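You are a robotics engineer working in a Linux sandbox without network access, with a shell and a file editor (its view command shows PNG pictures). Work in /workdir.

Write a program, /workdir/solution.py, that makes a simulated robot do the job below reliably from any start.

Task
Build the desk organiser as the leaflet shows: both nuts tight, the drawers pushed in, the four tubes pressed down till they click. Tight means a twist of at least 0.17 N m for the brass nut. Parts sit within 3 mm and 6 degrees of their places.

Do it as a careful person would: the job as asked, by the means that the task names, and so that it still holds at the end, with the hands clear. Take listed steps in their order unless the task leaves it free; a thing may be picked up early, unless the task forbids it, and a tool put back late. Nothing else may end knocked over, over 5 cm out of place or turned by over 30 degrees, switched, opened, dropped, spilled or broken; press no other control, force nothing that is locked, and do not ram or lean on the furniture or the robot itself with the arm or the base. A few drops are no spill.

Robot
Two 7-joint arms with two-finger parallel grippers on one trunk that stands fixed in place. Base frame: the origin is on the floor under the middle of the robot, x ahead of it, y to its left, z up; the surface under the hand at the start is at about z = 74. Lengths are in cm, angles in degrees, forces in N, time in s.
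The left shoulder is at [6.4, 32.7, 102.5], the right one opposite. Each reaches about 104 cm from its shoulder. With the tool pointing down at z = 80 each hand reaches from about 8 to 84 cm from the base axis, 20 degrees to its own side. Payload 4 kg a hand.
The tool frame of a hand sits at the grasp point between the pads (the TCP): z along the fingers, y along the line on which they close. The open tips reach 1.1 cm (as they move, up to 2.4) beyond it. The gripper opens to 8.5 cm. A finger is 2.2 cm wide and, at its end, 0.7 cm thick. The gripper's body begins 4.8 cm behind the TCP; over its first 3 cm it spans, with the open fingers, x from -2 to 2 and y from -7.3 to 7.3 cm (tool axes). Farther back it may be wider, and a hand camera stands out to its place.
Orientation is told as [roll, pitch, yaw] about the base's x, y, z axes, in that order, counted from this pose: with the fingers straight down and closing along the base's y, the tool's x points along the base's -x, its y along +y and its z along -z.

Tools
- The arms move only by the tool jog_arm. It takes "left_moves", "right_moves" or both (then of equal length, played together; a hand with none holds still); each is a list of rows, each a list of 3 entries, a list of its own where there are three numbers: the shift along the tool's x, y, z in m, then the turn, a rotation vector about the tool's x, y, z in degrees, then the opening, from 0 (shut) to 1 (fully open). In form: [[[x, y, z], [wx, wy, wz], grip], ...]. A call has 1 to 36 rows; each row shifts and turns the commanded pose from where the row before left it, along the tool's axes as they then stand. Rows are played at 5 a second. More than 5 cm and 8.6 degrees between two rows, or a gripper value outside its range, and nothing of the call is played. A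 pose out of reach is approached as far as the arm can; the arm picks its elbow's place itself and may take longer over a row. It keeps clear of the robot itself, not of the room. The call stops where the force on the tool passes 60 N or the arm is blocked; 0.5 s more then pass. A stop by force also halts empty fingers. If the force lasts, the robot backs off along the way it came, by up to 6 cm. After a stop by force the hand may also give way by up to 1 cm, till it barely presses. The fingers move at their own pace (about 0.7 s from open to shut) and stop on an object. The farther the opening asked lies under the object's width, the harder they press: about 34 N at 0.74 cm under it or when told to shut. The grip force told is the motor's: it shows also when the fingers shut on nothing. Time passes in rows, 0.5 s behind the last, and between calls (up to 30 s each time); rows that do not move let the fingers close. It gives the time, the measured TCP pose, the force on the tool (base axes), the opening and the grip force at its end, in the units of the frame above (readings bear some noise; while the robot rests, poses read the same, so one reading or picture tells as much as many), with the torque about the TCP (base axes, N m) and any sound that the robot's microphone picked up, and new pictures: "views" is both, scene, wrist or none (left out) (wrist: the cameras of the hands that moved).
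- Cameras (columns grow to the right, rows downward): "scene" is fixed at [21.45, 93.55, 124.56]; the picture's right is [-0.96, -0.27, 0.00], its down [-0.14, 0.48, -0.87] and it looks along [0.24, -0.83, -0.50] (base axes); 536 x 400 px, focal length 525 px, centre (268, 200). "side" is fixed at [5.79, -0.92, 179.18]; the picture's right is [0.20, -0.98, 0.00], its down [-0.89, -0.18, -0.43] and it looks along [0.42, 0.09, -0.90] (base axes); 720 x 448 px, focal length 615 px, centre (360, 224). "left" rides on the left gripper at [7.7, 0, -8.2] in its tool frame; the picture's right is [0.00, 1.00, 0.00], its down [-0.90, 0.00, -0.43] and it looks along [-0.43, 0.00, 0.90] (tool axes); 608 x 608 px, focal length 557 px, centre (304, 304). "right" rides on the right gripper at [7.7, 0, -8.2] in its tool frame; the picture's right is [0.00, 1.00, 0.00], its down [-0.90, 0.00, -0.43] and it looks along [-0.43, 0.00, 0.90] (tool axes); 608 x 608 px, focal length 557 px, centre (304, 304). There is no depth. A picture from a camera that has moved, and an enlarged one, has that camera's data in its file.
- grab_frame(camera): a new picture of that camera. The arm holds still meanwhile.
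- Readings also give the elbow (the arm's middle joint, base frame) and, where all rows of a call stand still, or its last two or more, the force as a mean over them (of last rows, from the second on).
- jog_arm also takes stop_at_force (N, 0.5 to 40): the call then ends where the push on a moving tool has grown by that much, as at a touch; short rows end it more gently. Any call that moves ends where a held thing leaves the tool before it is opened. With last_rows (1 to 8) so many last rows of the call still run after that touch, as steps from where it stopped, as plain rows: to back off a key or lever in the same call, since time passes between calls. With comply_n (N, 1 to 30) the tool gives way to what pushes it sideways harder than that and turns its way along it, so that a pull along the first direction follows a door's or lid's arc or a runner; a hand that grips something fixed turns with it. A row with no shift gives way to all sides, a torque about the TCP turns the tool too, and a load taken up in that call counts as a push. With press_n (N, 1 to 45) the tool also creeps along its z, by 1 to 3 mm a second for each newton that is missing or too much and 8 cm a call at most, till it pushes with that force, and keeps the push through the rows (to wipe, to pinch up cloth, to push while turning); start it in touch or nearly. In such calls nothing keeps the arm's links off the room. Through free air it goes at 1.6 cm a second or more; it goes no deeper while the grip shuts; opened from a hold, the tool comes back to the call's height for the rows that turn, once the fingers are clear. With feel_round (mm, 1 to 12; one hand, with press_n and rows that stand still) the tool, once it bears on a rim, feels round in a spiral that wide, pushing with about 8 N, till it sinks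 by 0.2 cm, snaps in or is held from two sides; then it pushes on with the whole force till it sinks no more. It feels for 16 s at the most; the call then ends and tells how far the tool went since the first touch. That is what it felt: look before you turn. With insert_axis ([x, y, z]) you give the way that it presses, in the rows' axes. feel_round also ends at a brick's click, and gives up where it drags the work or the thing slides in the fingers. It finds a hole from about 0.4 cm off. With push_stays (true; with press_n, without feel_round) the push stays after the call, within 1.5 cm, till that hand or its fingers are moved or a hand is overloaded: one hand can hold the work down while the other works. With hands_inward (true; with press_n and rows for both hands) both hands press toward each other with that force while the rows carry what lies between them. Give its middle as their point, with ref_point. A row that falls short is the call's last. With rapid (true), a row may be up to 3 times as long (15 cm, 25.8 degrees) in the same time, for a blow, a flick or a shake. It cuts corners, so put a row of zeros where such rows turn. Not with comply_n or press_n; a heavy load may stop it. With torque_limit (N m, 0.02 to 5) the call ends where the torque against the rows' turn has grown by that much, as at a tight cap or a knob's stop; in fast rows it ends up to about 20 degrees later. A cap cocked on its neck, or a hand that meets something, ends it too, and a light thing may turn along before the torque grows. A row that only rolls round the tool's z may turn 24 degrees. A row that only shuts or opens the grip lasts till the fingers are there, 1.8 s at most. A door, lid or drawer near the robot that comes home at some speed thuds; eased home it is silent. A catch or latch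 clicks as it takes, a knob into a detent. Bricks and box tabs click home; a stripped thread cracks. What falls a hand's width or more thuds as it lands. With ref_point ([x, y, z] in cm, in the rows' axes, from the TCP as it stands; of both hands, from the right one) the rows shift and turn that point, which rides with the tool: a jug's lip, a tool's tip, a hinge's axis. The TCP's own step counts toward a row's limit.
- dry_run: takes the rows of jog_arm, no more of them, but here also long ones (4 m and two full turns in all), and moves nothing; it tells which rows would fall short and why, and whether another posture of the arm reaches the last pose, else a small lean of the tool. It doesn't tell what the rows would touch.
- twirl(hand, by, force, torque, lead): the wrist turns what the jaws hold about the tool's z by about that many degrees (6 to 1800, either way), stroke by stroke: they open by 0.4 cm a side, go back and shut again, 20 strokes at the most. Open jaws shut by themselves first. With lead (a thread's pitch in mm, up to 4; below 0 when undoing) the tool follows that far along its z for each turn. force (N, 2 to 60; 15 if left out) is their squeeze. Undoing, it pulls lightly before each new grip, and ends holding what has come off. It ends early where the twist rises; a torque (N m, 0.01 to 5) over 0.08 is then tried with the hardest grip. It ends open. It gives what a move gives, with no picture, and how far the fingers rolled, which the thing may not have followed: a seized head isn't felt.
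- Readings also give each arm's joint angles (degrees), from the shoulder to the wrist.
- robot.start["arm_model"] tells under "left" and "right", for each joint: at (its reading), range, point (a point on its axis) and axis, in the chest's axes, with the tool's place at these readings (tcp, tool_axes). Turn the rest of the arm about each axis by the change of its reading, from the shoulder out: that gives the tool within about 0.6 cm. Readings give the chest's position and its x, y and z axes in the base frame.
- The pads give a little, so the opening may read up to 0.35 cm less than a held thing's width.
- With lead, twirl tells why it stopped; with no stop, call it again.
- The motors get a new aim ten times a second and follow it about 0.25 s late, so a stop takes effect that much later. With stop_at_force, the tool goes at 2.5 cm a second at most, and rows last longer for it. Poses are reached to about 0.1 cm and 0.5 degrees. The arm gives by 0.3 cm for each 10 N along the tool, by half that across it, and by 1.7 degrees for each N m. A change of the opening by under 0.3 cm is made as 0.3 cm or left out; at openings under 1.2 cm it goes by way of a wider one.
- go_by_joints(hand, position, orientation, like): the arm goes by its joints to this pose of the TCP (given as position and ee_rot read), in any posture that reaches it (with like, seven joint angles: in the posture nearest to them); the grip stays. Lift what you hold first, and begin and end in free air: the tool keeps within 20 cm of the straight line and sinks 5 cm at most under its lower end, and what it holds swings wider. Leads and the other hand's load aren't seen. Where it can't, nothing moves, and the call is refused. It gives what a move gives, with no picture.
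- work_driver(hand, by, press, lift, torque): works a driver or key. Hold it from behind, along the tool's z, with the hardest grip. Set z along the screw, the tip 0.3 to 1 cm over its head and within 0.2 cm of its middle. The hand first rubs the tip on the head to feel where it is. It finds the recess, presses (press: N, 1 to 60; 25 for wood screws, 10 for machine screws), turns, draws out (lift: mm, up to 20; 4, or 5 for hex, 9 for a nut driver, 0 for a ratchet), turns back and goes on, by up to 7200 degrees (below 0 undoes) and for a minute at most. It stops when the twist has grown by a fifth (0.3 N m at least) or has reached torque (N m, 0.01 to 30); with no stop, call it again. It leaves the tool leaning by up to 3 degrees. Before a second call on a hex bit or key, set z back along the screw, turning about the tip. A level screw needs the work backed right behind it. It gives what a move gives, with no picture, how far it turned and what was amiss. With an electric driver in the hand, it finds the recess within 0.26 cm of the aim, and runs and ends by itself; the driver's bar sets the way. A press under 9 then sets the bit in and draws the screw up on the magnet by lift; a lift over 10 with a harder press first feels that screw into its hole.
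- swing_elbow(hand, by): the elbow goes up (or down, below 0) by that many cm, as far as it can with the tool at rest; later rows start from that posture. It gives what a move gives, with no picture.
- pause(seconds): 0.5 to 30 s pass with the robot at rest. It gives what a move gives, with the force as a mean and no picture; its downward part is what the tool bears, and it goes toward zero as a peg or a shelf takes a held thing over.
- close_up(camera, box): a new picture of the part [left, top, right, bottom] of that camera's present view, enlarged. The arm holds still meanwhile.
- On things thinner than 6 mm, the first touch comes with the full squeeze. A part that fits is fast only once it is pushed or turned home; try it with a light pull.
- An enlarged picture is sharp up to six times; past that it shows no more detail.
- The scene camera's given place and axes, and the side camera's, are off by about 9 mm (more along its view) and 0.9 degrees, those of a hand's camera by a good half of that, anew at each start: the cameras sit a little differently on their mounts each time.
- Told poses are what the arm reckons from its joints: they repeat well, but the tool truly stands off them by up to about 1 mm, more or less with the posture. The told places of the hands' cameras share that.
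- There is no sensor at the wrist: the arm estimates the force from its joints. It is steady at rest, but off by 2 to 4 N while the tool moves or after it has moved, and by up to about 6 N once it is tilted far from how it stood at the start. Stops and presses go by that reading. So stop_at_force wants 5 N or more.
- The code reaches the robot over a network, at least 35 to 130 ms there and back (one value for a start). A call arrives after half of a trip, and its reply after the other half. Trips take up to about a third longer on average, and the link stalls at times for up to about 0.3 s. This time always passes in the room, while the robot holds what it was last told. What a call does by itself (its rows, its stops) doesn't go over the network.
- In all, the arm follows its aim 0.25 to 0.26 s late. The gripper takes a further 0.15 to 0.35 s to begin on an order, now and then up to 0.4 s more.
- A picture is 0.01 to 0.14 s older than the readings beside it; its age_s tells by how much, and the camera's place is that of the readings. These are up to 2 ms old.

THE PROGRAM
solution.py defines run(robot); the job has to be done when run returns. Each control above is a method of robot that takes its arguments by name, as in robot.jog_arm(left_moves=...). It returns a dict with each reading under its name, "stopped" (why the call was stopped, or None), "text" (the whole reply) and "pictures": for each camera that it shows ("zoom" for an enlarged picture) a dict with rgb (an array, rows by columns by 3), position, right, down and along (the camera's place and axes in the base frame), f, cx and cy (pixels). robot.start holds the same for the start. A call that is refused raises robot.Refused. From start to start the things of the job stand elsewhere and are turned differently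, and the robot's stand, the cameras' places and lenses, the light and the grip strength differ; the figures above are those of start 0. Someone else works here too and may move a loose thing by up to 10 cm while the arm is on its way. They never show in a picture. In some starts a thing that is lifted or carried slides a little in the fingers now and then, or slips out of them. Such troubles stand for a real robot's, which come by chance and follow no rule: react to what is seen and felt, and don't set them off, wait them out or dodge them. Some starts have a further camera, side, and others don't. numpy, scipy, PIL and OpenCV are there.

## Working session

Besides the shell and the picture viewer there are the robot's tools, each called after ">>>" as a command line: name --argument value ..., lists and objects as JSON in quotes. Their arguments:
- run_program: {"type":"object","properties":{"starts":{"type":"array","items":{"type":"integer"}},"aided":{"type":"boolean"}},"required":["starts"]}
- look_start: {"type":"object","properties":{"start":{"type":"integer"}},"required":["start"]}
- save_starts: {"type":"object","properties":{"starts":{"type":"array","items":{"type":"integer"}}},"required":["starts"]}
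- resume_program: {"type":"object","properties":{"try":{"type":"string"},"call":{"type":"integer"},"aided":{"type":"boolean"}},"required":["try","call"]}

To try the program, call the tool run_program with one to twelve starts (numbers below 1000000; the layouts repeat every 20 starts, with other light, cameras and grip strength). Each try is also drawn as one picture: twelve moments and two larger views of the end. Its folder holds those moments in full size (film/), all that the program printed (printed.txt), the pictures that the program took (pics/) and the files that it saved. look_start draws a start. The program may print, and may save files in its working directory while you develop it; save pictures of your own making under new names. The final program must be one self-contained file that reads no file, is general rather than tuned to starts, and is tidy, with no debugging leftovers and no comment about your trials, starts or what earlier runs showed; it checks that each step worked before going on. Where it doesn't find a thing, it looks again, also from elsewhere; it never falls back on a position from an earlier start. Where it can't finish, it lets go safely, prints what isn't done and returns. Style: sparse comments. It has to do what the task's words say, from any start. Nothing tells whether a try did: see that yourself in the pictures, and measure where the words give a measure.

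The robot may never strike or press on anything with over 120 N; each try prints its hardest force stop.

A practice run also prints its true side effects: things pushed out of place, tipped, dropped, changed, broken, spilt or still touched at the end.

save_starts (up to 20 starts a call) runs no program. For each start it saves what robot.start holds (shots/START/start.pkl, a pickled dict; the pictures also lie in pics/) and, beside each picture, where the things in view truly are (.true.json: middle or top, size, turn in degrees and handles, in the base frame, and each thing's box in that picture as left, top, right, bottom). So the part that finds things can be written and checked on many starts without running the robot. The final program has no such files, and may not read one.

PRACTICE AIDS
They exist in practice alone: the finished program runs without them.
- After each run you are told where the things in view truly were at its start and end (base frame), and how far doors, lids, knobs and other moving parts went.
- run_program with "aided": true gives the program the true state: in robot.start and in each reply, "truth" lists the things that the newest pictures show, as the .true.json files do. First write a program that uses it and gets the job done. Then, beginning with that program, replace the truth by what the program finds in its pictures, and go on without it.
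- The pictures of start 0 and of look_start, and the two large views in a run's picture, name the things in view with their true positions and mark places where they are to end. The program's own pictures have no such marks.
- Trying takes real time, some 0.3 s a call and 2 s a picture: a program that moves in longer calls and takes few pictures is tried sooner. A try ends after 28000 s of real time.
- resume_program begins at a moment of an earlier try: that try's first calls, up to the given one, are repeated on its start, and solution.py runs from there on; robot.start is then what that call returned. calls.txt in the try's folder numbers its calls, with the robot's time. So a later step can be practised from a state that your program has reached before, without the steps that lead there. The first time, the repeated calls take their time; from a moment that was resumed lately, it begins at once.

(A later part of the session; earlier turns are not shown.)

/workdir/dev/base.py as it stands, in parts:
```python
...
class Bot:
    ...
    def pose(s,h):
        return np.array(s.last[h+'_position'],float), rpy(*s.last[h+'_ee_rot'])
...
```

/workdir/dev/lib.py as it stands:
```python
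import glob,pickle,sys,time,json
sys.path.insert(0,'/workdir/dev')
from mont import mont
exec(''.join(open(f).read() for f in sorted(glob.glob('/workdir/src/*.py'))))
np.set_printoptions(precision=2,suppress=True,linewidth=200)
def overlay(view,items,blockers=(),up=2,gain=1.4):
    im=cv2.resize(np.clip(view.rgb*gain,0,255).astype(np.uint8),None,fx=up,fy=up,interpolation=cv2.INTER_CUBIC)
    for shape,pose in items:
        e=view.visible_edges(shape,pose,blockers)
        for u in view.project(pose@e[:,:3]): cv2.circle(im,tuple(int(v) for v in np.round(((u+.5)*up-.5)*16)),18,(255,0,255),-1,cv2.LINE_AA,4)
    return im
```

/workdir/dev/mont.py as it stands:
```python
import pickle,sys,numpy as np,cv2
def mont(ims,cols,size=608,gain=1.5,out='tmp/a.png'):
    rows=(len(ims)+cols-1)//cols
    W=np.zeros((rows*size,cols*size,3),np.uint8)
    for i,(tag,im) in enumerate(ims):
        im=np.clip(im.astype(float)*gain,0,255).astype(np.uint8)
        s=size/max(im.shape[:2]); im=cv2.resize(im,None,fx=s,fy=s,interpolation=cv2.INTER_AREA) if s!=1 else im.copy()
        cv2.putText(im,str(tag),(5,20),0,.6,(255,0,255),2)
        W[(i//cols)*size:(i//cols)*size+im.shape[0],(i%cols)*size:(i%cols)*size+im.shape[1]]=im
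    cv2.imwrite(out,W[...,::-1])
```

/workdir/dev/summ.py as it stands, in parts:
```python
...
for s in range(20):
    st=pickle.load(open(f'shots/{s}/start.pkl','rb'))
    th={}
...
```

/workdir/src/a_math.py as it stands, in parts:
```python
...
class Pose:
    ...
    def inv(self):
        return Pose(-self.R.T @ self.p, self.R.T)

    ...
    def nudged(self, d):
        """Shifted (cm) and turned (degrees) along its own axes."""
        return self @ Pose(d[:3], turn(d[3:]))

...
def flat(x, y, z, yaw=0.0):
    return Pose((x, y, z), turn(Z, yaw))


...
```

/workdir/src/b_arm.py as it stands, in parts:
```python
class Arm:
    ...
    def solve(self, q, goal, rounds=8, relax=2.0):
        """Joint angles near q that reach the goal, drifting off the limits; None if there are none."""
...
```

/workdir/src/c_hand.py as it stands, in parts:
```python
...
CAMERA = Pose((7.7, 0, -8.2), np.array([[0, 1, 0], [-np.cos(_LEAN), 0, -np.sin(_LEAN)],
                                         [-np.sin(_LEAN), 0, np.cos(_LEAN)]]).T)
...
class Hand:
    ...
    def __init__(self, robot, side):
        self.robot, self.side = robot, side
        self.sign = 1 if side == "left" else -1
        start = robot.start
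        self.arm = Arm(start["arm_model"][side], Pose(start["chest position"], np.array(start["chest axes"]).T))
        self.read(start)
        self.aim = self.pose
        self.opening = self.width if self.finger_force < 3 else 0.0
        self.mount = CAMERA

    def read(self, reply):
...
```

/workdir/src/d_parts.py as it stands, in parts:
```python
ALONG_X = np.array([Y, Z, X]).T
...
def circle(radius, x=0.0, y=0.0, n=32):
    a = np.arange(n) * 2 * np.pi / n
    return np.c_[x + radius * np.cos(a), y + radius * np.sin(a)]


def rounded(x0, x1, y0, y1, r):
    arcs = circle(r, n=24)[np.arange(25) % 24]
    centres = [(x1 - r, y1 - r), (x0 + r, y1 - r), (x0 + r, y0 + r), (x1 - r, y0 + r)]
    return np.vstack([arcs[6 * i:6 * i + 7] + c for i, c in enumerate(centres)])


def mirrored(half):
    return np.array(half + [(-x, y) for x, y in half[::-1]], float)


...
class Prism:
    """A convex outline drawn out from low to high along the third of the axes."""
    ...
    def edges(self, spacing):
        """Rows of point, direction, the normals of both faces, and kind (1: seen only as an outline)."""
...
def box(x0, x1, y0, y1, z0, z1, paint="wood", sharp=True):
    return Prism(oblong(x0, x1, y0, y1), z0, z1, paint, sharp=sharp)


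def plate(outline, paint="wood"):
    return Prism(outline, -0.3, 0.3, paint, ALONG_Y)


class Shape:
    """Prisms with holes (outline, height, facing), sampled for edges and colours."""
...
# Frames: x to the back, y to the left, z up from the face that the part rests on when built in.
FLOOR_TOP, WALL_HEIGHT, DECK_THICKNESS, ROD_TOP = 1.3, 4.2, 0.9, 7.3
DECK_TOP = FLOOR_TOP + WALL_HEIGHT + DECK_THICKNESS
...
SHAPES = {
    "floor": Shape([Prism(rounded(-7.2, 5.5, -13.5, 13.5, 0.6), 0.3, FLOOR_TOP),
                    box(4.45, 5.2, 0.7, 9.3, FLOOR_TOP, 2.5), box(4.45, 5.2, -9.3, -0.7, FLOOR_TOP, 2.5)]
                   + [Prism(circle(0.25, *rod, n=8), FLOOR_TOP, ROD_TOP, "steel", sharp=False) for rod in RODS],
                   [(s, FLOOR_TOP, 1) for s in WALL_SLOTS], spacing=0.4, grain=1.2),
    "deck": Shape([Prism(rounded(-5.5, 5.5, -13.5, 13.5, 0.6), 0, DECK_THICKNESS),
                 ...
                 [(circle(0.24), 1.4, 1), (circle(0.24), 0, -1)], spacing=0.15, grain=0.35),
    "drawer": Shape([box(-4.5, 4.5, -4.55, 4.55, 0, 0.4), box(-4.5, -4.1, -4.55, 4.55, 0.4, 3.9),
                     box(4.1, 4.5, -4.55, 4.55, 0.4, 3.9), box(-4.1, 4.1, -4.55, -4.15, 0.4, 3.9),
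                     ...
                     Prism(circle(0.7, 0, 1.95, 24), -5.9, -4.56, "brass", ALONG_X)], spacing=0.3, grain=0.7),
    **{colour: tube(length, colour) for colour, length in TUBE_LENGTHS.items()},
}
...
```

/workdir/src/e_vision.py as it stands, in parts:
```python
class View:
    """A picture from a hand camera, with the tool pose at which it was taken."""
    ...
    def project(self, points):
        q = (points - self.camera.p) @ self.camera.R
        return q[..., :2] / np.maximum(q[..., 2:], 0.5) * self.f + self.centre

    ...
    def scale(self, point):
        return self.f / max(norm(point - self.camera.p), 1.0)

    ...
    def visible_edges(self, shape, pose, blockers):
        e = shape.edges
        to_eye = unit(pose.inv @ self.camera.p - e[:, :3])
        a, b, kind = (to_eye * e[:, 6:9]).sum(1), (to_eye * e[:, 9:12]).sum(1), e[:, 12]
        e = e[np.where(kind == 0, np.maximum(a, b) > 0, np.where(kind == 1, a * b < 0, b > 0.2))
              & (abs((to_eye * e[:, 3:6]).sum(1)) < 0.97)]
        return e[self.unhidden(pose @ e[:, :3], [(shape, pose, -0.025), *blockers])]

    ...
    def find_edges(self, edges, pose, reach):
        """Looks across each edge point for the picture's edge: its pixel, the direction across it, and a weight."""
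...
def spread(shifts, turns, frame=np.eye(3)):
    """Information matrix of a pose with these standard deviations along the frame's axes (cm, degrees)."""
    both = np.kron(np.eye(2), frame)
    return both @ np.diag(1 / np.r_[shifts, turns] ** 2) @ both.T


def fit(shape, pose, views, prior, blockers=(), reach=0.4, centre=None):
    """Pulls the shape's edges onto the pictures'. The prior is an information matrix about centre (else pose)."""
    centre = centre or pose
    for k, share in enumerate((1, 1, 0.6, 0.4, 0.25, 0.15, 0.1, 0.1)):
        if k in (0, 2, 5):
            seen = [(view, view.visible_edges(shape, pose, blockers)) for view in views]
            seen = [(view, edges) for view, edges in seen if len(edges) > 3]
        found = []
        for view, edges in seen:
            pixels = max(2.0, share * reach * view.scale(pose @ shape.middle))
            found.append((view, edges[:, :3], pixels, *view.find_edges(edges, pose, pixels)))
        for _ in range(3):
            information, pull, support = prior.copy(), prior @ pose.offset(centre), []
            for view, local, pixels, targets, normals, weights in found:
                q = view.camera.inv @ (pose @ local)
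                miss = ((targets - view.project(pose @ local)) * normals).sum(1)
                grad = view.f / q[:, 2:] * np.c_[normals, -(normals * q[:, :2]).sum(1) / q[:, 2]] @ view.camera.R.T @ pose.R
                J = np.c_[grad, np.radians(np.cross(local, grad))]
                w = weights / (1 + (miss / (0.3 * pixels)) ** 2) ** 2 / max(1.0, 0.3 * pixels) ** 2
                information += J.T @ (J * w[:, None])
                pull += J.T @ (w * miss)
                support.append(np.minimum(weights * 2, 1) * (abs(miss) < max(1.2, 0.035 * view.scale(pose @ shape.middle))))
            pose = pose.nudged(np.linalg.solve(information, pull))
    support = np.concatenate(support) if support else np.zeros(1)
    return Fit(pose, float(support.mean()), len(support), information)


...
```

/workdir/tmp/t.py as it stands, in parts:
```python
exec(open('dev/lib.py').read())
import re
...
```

View /workdir/tmp/a.png

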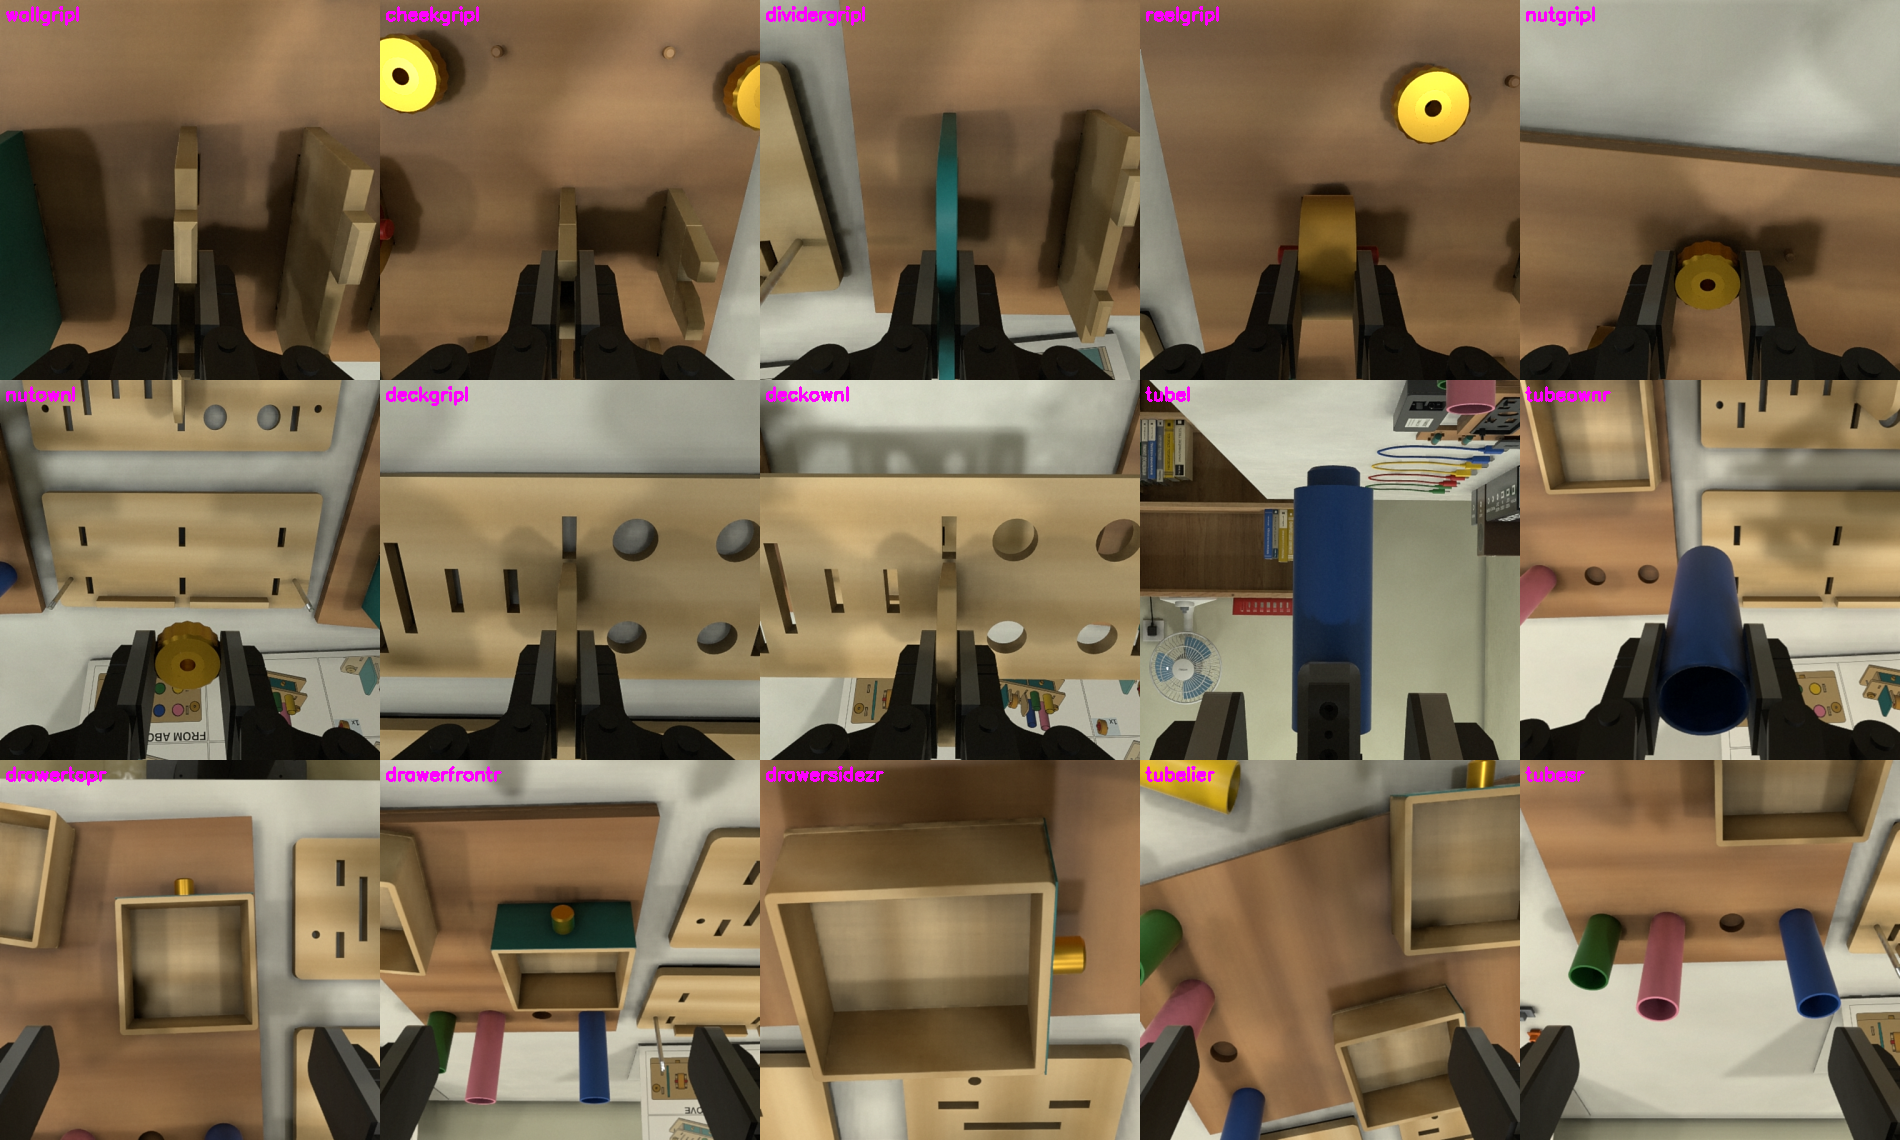

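```bash
cd /workdir; cat > tmp/t2.py <<'E'
exec(open('dev/lib.py').read())
out=[]
for s in (0,3,6,7,10,15,18,14):
    st=pickle.load(open(f'shots/{s}/start.pkl','rb'))
    ps=st['pictures']
    for cam in('side',) if 'side' in ps else ('scene',):
        p=ps[cam];R=np.array([p['right'],p['down'],p['along']])
        xs=np.arange(100,15,-1/7);ys=np.arange(65,-75,-1/7)
        P=np.stack([*np.meshgrid(xs,ys,indexing='ij'),np.full((len(xs),len(ys)),75.3)],-1)
        q=(P-p['position'])@R.T;u=np.float32(q[...,:2]/q[...,2:]*p['f']+[p['cx']-.5,p['cy']-.5])
        im=cv2.remap(p['rgb'],u[...,0],u[...,1],cv2.INTER_CUBIC)
        im=np.clip(im*1.4,0,255).astype(np.uint8);cv2.putText(im,f'{s}{cam}',(5,20),0,.7,(255,0,255),2)
        out.append(im)
cv2.imwrite('tmp/a.png',np.vstack([np.hstack(out[i:i+2]) for i in range(0,8,2)])[...,::-1])
E
python tmp/t2.py
```

```text
(no output)
```

View /workdir/tmp/a.png

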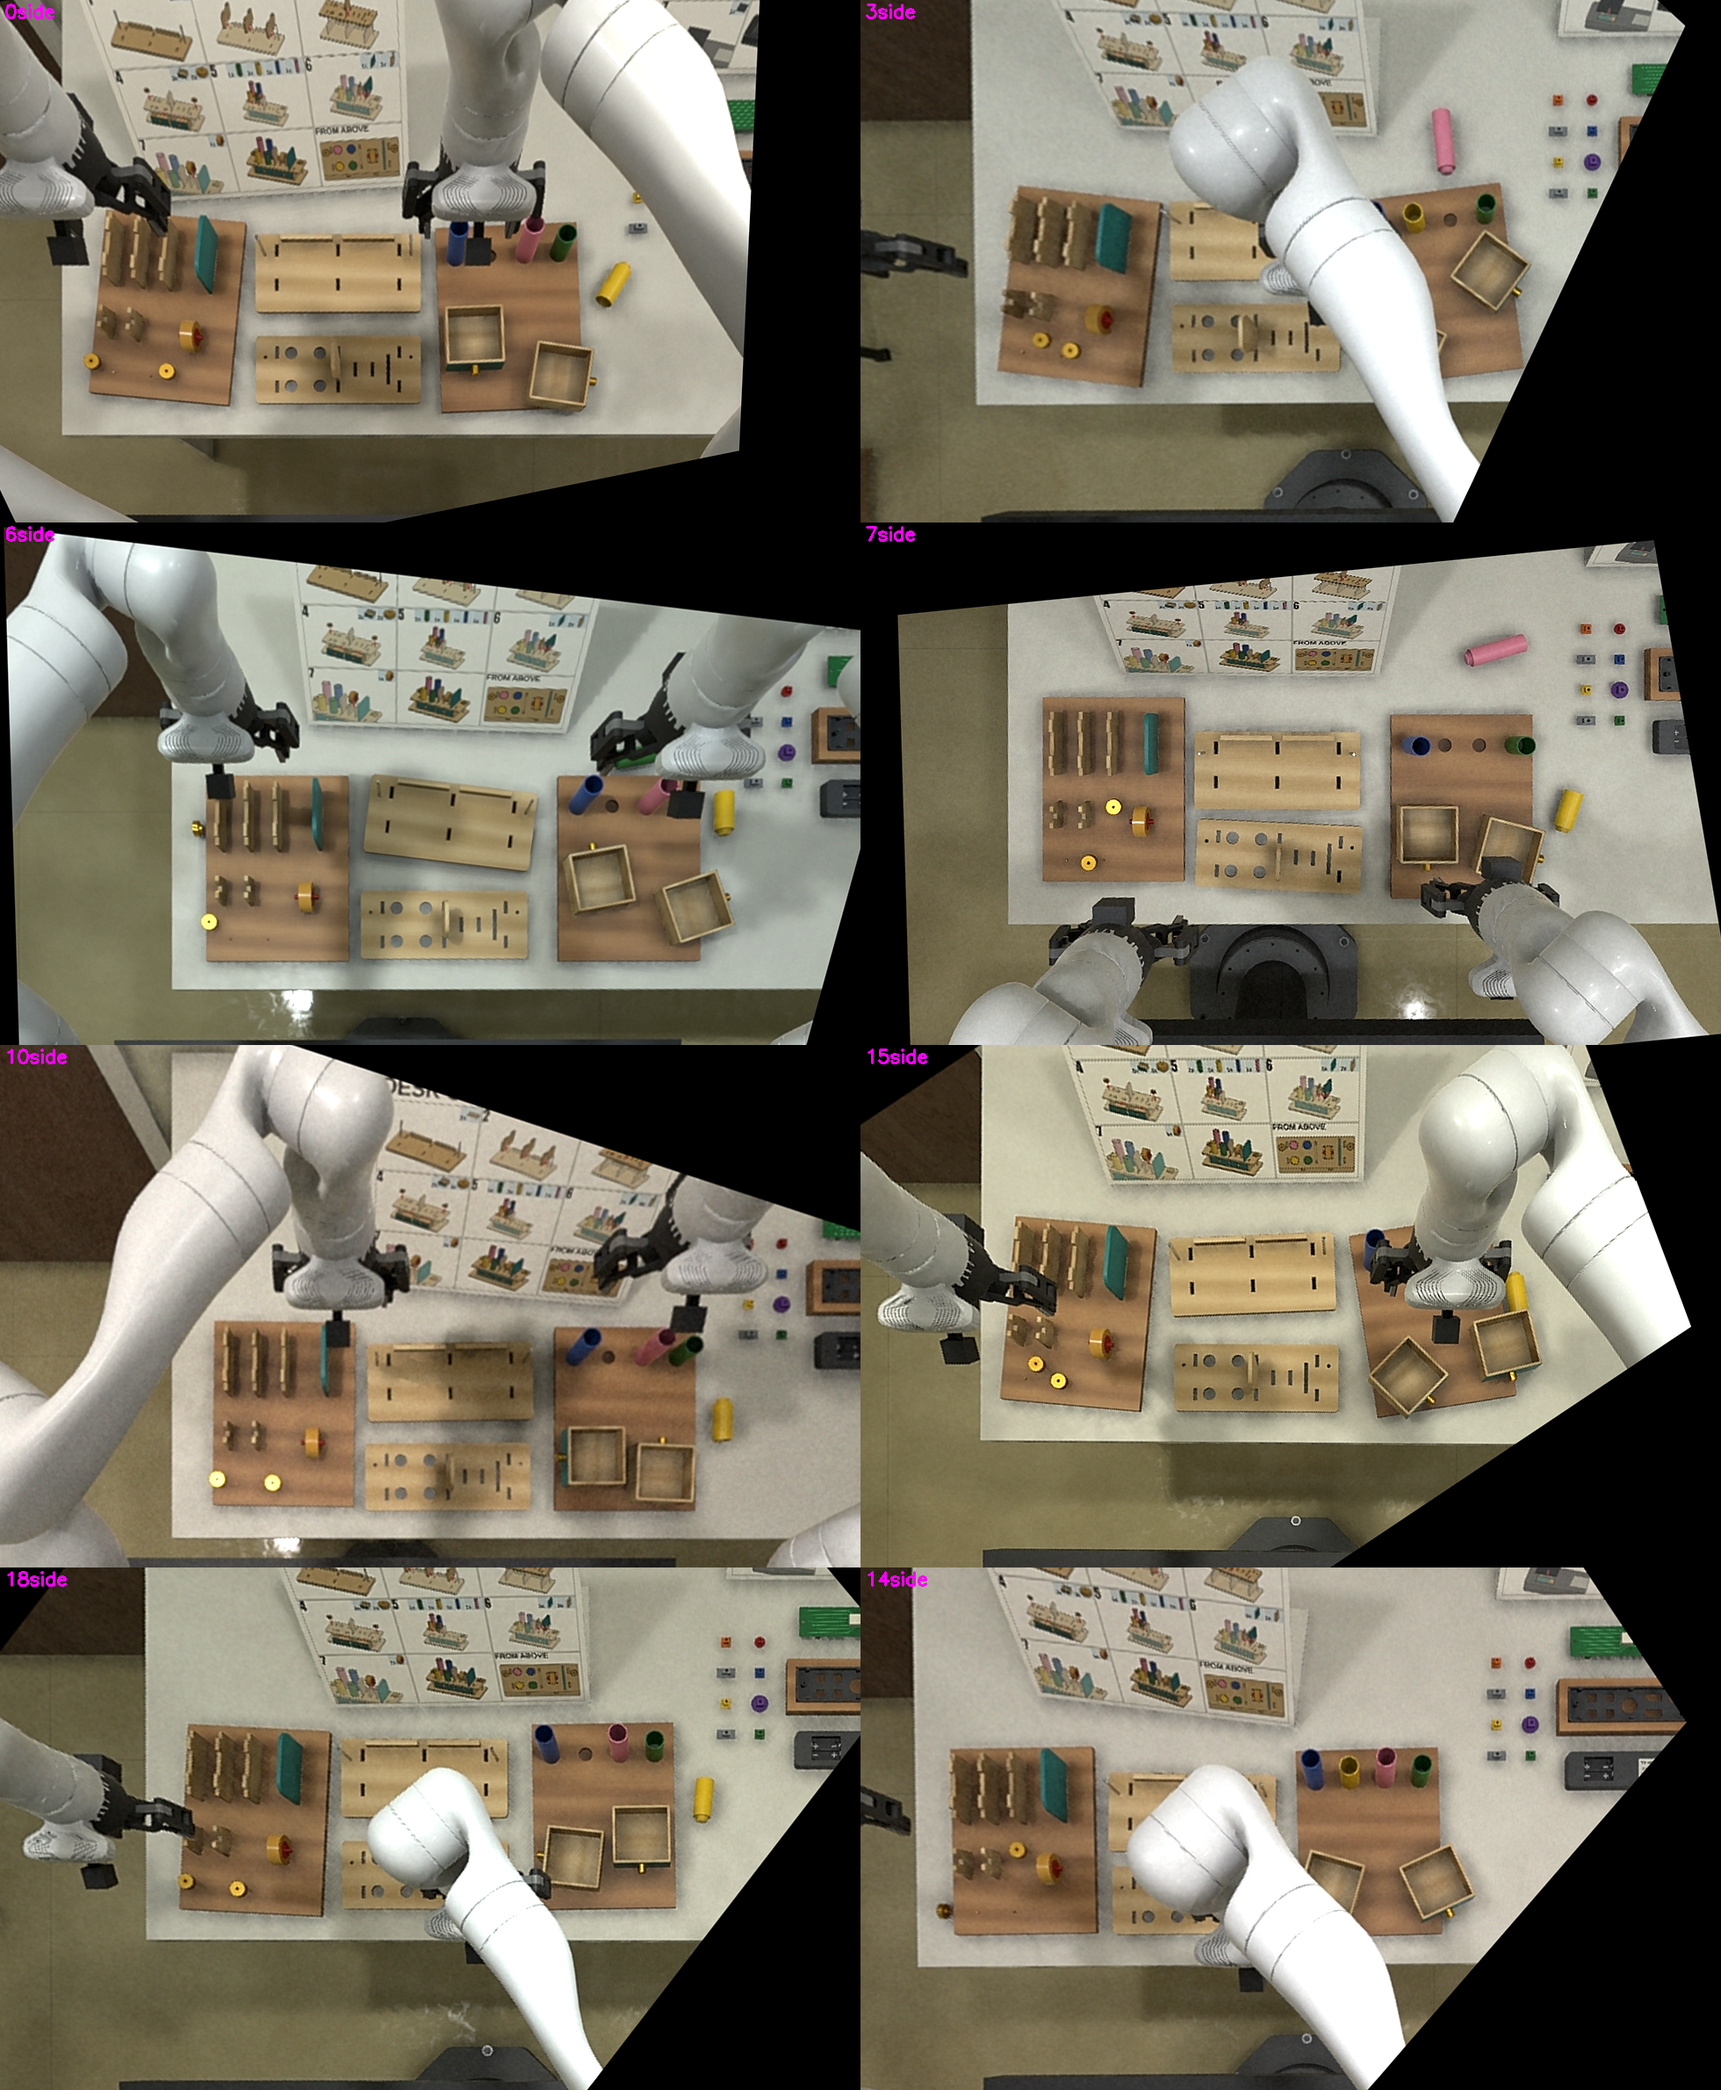

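```bash
cd /workdir; cat > dev/v3.py <<'E'
exec(open('dev/lib.py').read())
import re
c=pickle.load(open('tmp/cal0b.pkl','rb'));M={h:CAMERA.nudged(c[h]) for h in c}
o=pickle.load(open('runs/003_start0/survey.pkl','rb'))
L=[l for l in open('runs/003_start0/printed.txt') if l.startswith('    t=')];i=-1;V={}
for t,h,p in o:
    if not t.endswith('z'): i+=1
    V[t+h[0]]=View(p,eval(re.search(r' p=(\[.*?\])',L[i]).group(1)),M[h],8.5)
pr=spread((.3,.3,.05),(.1,.1,2))
from scipy.optimize import least_squares
def tune(build,x0,pose,vs,names,blockers=(),reach=.15,freepose=(0,1,5)):
    x=np.array(x0,float)
    for it in range(5):
        sh=build(*x);obs=[]
        J=[];r=[];
        shs=[build(*(x+1e-3*np.eye(len(x))[k])) for k in range(len(x))]
        for v in vs:
            e=v.visible_edges(sh,pose,blockers);px=max(2,reach*v.scale(pose.p)*(1 if it<2 else .5))
            t,n,w=v.find_edges(e,pose,px);u=v.project(pose@e[:,:3]);m=((t-u)*n).sum(1);w=np.sqrt(w/(1+(m/(.4*px))**2)**2)
            from scipy.spatial import cKDTree
            cols=[]
            for s2 in shs:
                j=cKDTree(s2.edges[:,:12]).query(e[:,:12]);d=s2.edges[j[1],:3];d=np.where(j[0][:,None]<.01,d,e[:,:3])
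                cols.append(((v.project(pose@d)-u)*n).sum(1)/1e-3)
            for k in freepose: cols.append(((v.project(pose.nudged(np.eye(6)[k]*1e-3)@e[:,:3])-u)*n).sum(1)/1e-3)
            J.append(np.array(cols).T*w[:,None]);r.append(m*w)
        J=np.vstack(J);r=np.concatenate(r);H=J.T@J+np.eye(J.shape[1])*30;d=np.linalg.solve(H,J.T@r)
        x+=d[:len(x)];dd=np.zeros(6);dd[list(freepose)]=d[len(x):];pose=pose.nudged(dd)
    print({n:(round(a,2),round(b,3)) for n,a,b in zip(names.split(),x.tolist(),(np.diag(np.linalg.inv(H))**.5).tolist())},pose.p,pose.yaw,r.std())
    return build(*x),pose
E
cat > tmp/t2.py <<'E'
exec(open('dev/v3.py').read())
def fl(a,b,h,y0,y1,z0): return Shape([Prism(rounded(-7.2,5.5,-13.5,13.5,.6),z0,1.3),box(a,b,y0,y1,1.3,h),box(a,b,-y1,-y0,1.3,h)],[(s,1.3,1) for s in WALL_SLOTS],spacing=.4,grain=1.2)
F=fit(SHAPES['floor'],flat(56.45,11,74),[V['cal0l'],V['cal1l']],pr).pose
sh,P=tune(fl,[4.1,4.85,2.5,.75,9.25,.2],F,[V[k] for k in V if k.startswith(('cal','floor','rod'))and k[-1]=='l'],'a b h y0 y1 z0',reach=.25)
out=[('f',overlay(V[v],[(sh,P)],up=1)) for v in('floorLzl','cal3l','rodl')]
def dr(w,xf,xb,t,h,z0,kz,kr,kx,tt,tz,fz):
    return Shape([box(xf,xb,-w,w,z0,fz),box(xf,xf+t,-w,w,fz,h),box(xb-t,xb,-w,w,fz,h),box(xf+t,xb-t,-w,-w+t,fz,h),box(xf+t,xb-t,w-t,w,fz,h),
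      box(xf-tt,xf,-w,w,tz,h,'teal'),Prism(circle(kr,0,kz,24),kx,xf-tt,'brass',ALONG_X)],spacing=.3,grain=.7)
D=fit(SHAPES['drawer'],flat(44.1,-11,75.3,2),[V[v] for v in('drawertopzr','drawersidezr','drawerfrontzr')],pr).pose
vs=[V[k] for k in V if k.startswith(('drawer','tubelie'))]
sh,P=tune(dr,[4.5,-4.45,4.45,.4,3.9,.1,2.2,.7,-5.85,.06,.2,.4],D,vs,'w xf xb t h z0 kz kr kx tt tz fz',reach=.2)
out+=[('d',overlay(V[v],[(sh,P)],up=1)) for v in('drawertopzr','drawersidezr','drawerfrontzr')]
def bd(a,b,z): return Shape([box(-a,a,-b,b,0,z,'board')],spacing=.6,grain=2)
B=flat(50.7,39.5,74,-5)
for v in('walltopl','cheektopl','reell'): pass
vs=[V[k] for k in ('walltopl','cheektopl','reell','wallsidel','rodl','floorLl','deckLl')]
sh,P=tune(bd,[15,11.7,1.3],B,vs,'a b z',reach=1.2);sh,P=tune(bd,[15,11.7,1.3],P,vs,'a b z',reach=.3)
out+=[('b',overlay(V[v],[(sh,P)],up=1)) for v in('walltopl','reell')]
vs=[V[k] for k in ('drawertopr','drawerfrontr','drawersider','tubelier','tubesr','tubelie2r')]
sh,P=tune(bd,[15,11.7,1.3],flat(47.3,-16.5,74,2),vs,'a b z',reach=1.2);sh,P=tune(bd,[15,11.7,1.3],P,vs,'a b z',reach=.3)
out+=[('b',overlay(V[v],[(sh,P)],up=1)) for v in('tubesr',)]
mont(out,3,gain=1)
E
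python tmp/t2.py
```

```text
{'a': (4.05, 0.004), 'b': (4.84, 0.004), 'h': (2.49, 0.007), 'y0': (0.82, 0.006), 'y1': (9.2, 0.006), 'z0': (0.14, 0.012)} [56.49 11.   73.96] -0.007764164427402557 0.3121464728223895
{'w': (4.53, 0.001), 'xf': (-4.49, 0.091), 'xb': (4.45, 0.091), 't': (0.39, 0.002), 'h': (3.91, 0.002), 'z0': (0.07, 0.004), 'kz': (2.18, 0.009), 'kr': (0.71, 0.004), 'kx': (-5.81, 0.091), 'tt': (0.01, 0.003), 'tz': (0.08, 0.006), 'fz': (0.38, 0.183)} [ 44.11 -10.99  75.28] 2.2061694714122337 0.38997621188938614
{'a': (14.99, 0.005), 'b': (11.72, 0.003), 'z': (1.24, 0.008)} [50.14 39.22 74.  ] -5.318859763720515 0.9284446027242059
{'a': (14.98, 0.005), 'b': (11.72, 0.004), 'z': (1.27, 0.008)} [50.12 39.21 74.  ] -5.339150066328171 0.33242124699925585
{'a': (15.37, 0.007), 'b': (11.45, 0.003), 'z': (1.29, 0.008)} [ 47.86 -16.95  74.  ] 2.0028317191302705 1.3044608058197393
{'a': (15.19, 0.016), 'b': (11.58, 0.007), 'z': (1.19, 0.011)} [ 48.12 -16.95  74.  ] 2.2766605259889436 0.3898975303628069
```

View /workdir/tmp/a.png

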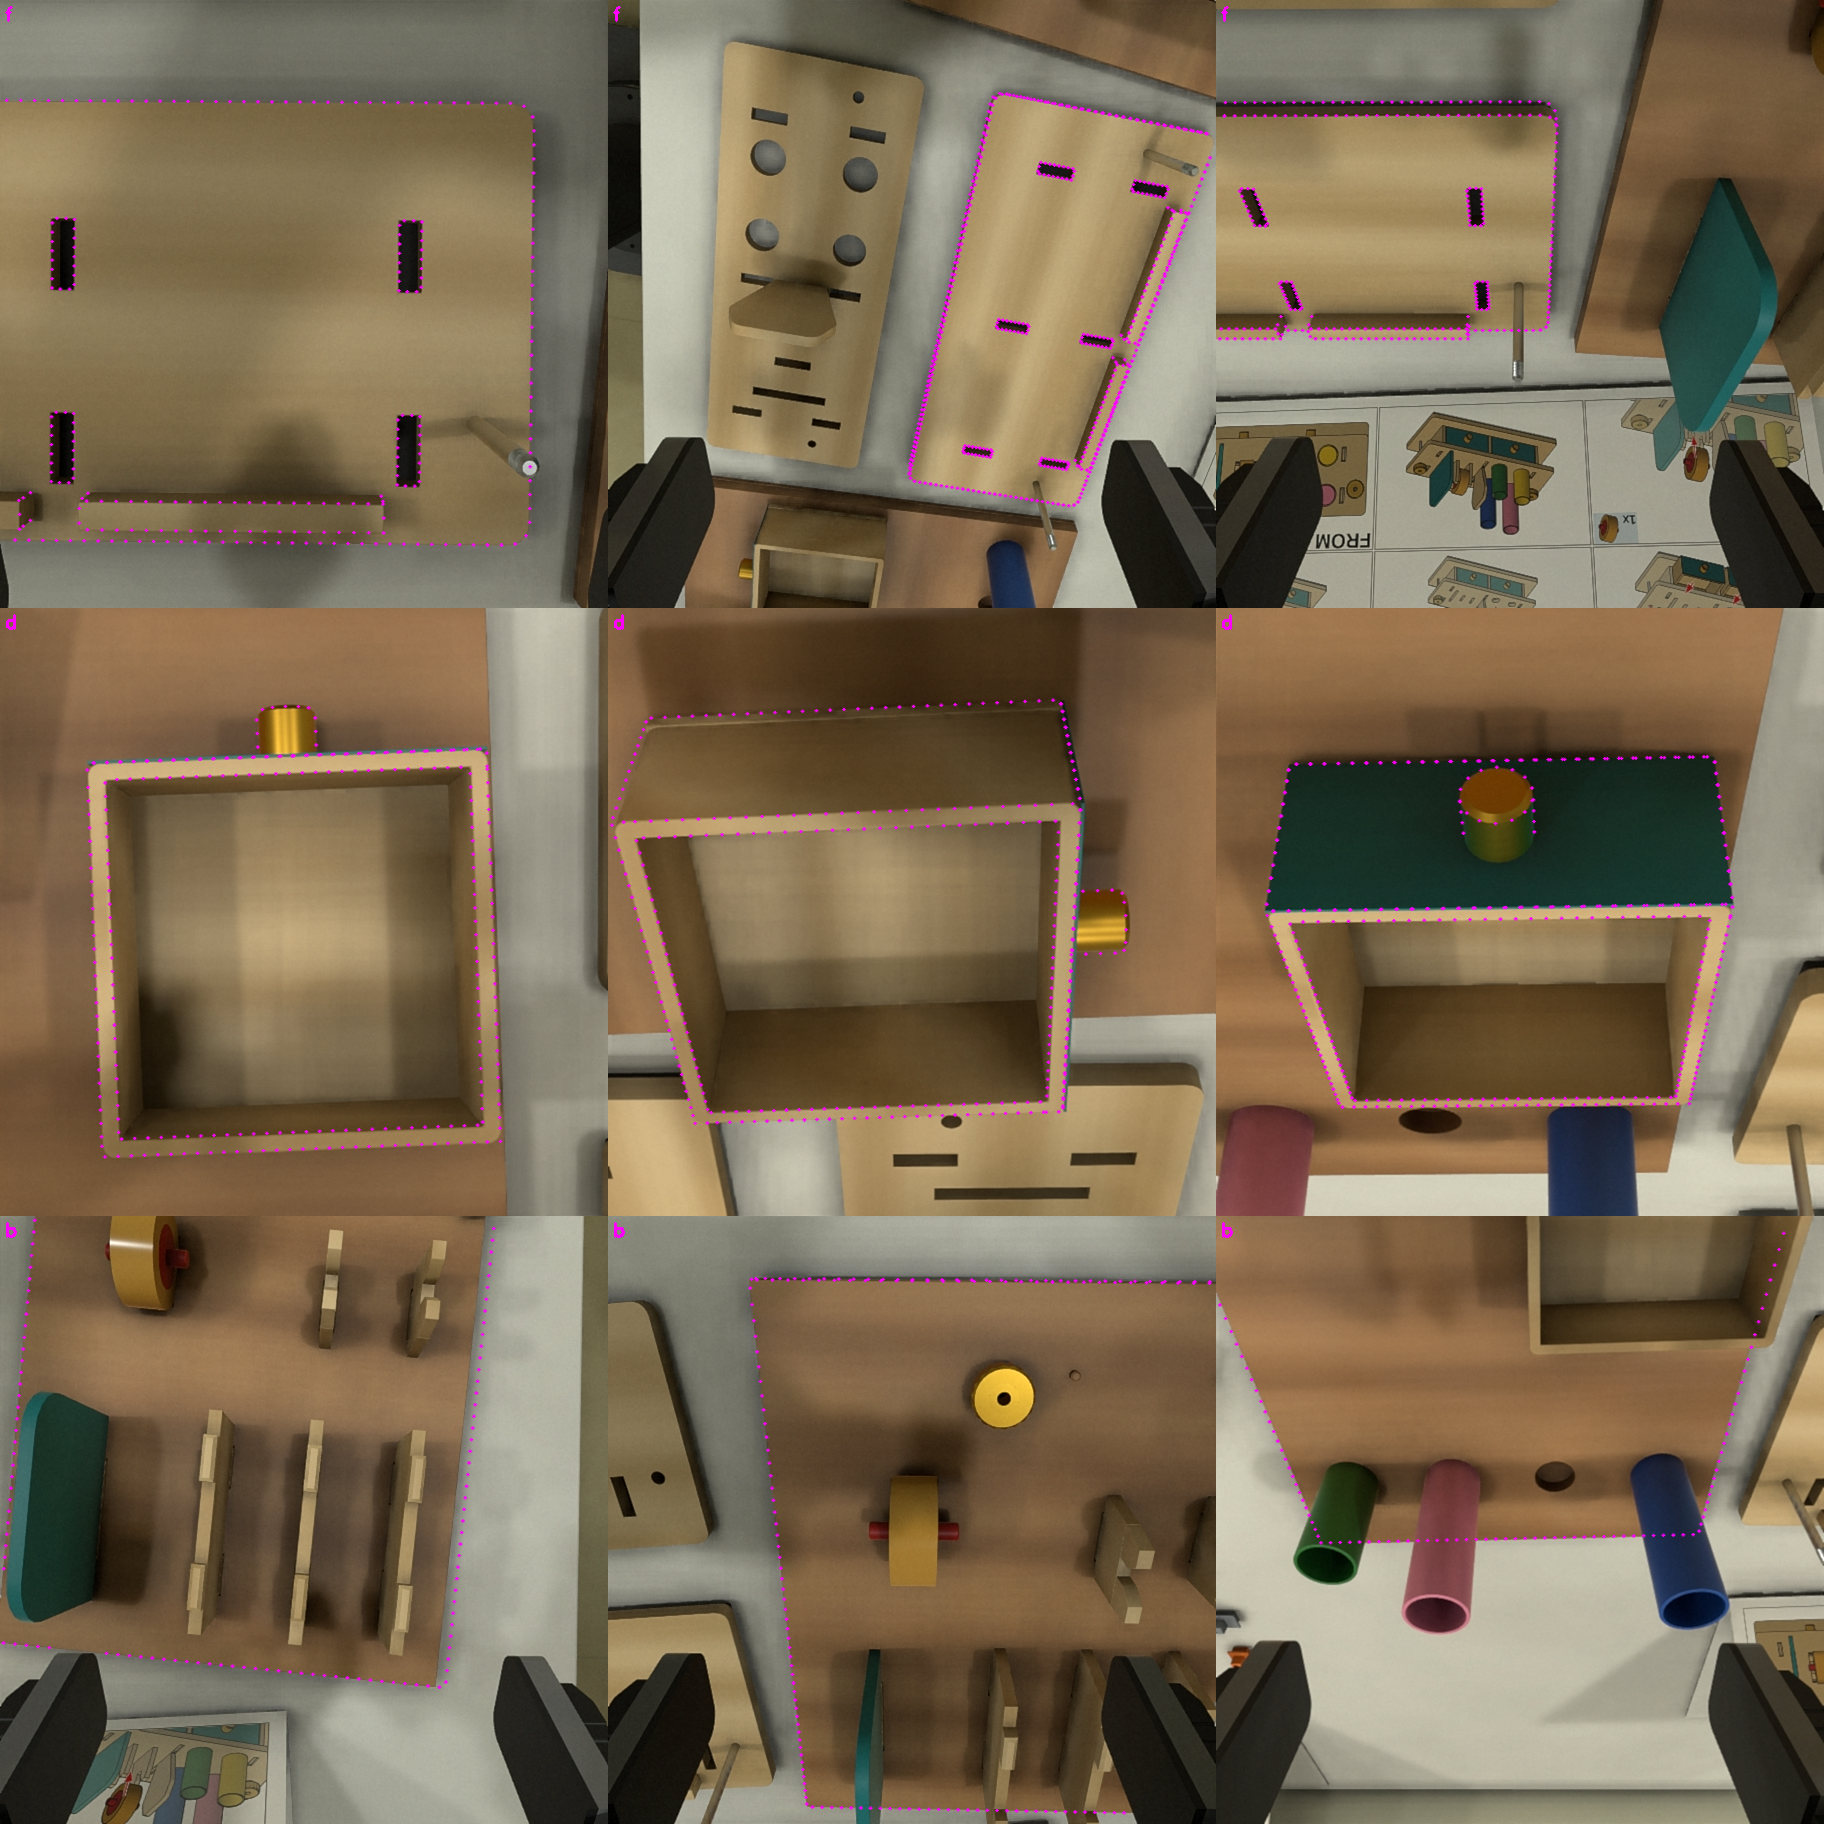

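```bash
cd /workdir; python - <<'E'
s=open('src/d_parts.py').read()
s=s.replace("""0.6), 0.3, FLOOR_TOP),
                    box(4.45, 5.2, 0.7, 9.3, FLOOR_TOP, 2.5), box(4.45, 5.2, -9.3, -0.7, FLOOR_TOP, 2.5)]""","""0.6), 0.15, FLOOR_TOP),
                    box(4.05, 4.85, 0.8, 9.2, FLOOR_TOP, 2.5), box(4.05, 4.85, -9.2, -0.8, FLOOR_TOP, 2.5)]""")
a=s.index('    "drawer": Shape(');b=s.index('    **{colour')
s=s[:a]+'''    "drawer": Shape([box(-4.47, 4.47, -4.53, 4.53, 0.07, 0.4), box(-4.47, -4.08, -4.53, 4.53, 0.4, 3.9),
                     box(4.08, 4.47, -4.53, 4.53, 0.4, 3.9), box(-4.08, 4.08, -4.53, -4.14, 0.4, 3.9),
                     box(-4.08, 4.08, 4.14, 4.53, 0.4, 3.9), box(-4.51, -4.47, -4.53, 4.53, 0.07, 3.9, "teal"),
                     Prism(circle(0.7, 0, 2.2, 24), -5.8, -4.51, "brass", ALONG_X)], spacing=0.3, grain=0.7),
    "board": Shape([box(-15, 15, -11.65, 11.65, 0, BOARD_TOP, "board")], spacing=0.7, grain=1.8),
'''+s[b:]
s=s.replace("FLOOR_TOP, WALL_HEIGHT, DECK_THICKNESS, ROD_TOP = 1.3, 4.2, 0.9, 7.3","BOARD_TOP, FLOOR_TOP, WALL_HEIGHT, DECK_THICKNESS, ROD_TOP = 1.3, 1.3, 4.2, 0.9, 7.3")
open('src/d_parts.py','w').write(s)
E
cat shots/0/pics/000_left.true.json | head -c 900; cat > tmp/t2.py <<'E'
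exec(open('dev/v3.py').read())
def dk(a,b,h1,c,h2,d,h3): return Shape([Prism(rounded(-5.5,5.5,-13.5,13.5,.6),0,.9),plate(mirrored([(a,.9),(b,h1),(c,h2),(d,h3)]))],[],spacing=.2,grain=1.2)
D=fit(SHAPES['deck'],flat(40,11,74),[V['cal0l'],V['cal1l']],pr).pose
print(D.p,D.yaw)
out=[('d',overlay(V[v],[(SHAPES['deck'],D)],up=2)[200:1100,150:1050]) for v in('handlezl','deckRzl')]
mont(out,2,size=900,gain=1)
E
python tmp/t2.py
```

```text
{"time_s": 0.0, "things": [{"name": "organiser floor", "centre": [55.6, 11.0, 77.6], "size": [27.0, 12.7, 7.3], "yaw": -90.0, "tilt": 0, "foot_top_z": [74.0, 81.3], "box": [0, 218, 231, 363]}, {"name": "handled deck", "centre": [40.0, 11.0, 77.9], "size": [27.0, 11.0, 7.9], "yaw": -90.0, "tilt": 0, "foot_top_z": [74.0, 81.9], "box": [0, 11, 220, 173]}, {"name": "side wall", "centre": [58.4, 46.8, 77.4], "size": [0.6, 10.0, 5.8], "yaw": -95.0, "tilt": 0, "foot_top_z": [74.5, 80.3], "box": [470, 272, 522, 402]}, {"name": "side wall", "centre": [57.9, 42.3, 77.4], "size": [0.6, 10.0, 5.8], "yaw": -95.0, "tilt": 0, "foot_top_z": [74.5, 80.3], "box": [421, 267, 463, 398]}, {"name": "side wall", "centre": [57.5, 37.8, 77.4], "size": [0.6, 10.0, 5.8], "yaw": -95.0, "tilt": 0, "foot_top_z": [74.5, 80.3], "box": [371, 261, 404, 393]}, {"name": "little drawer", "centre": [43.4, -11.0, 77.2], "size[39.98 10.98 73.98] 0.05450306082304603
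```

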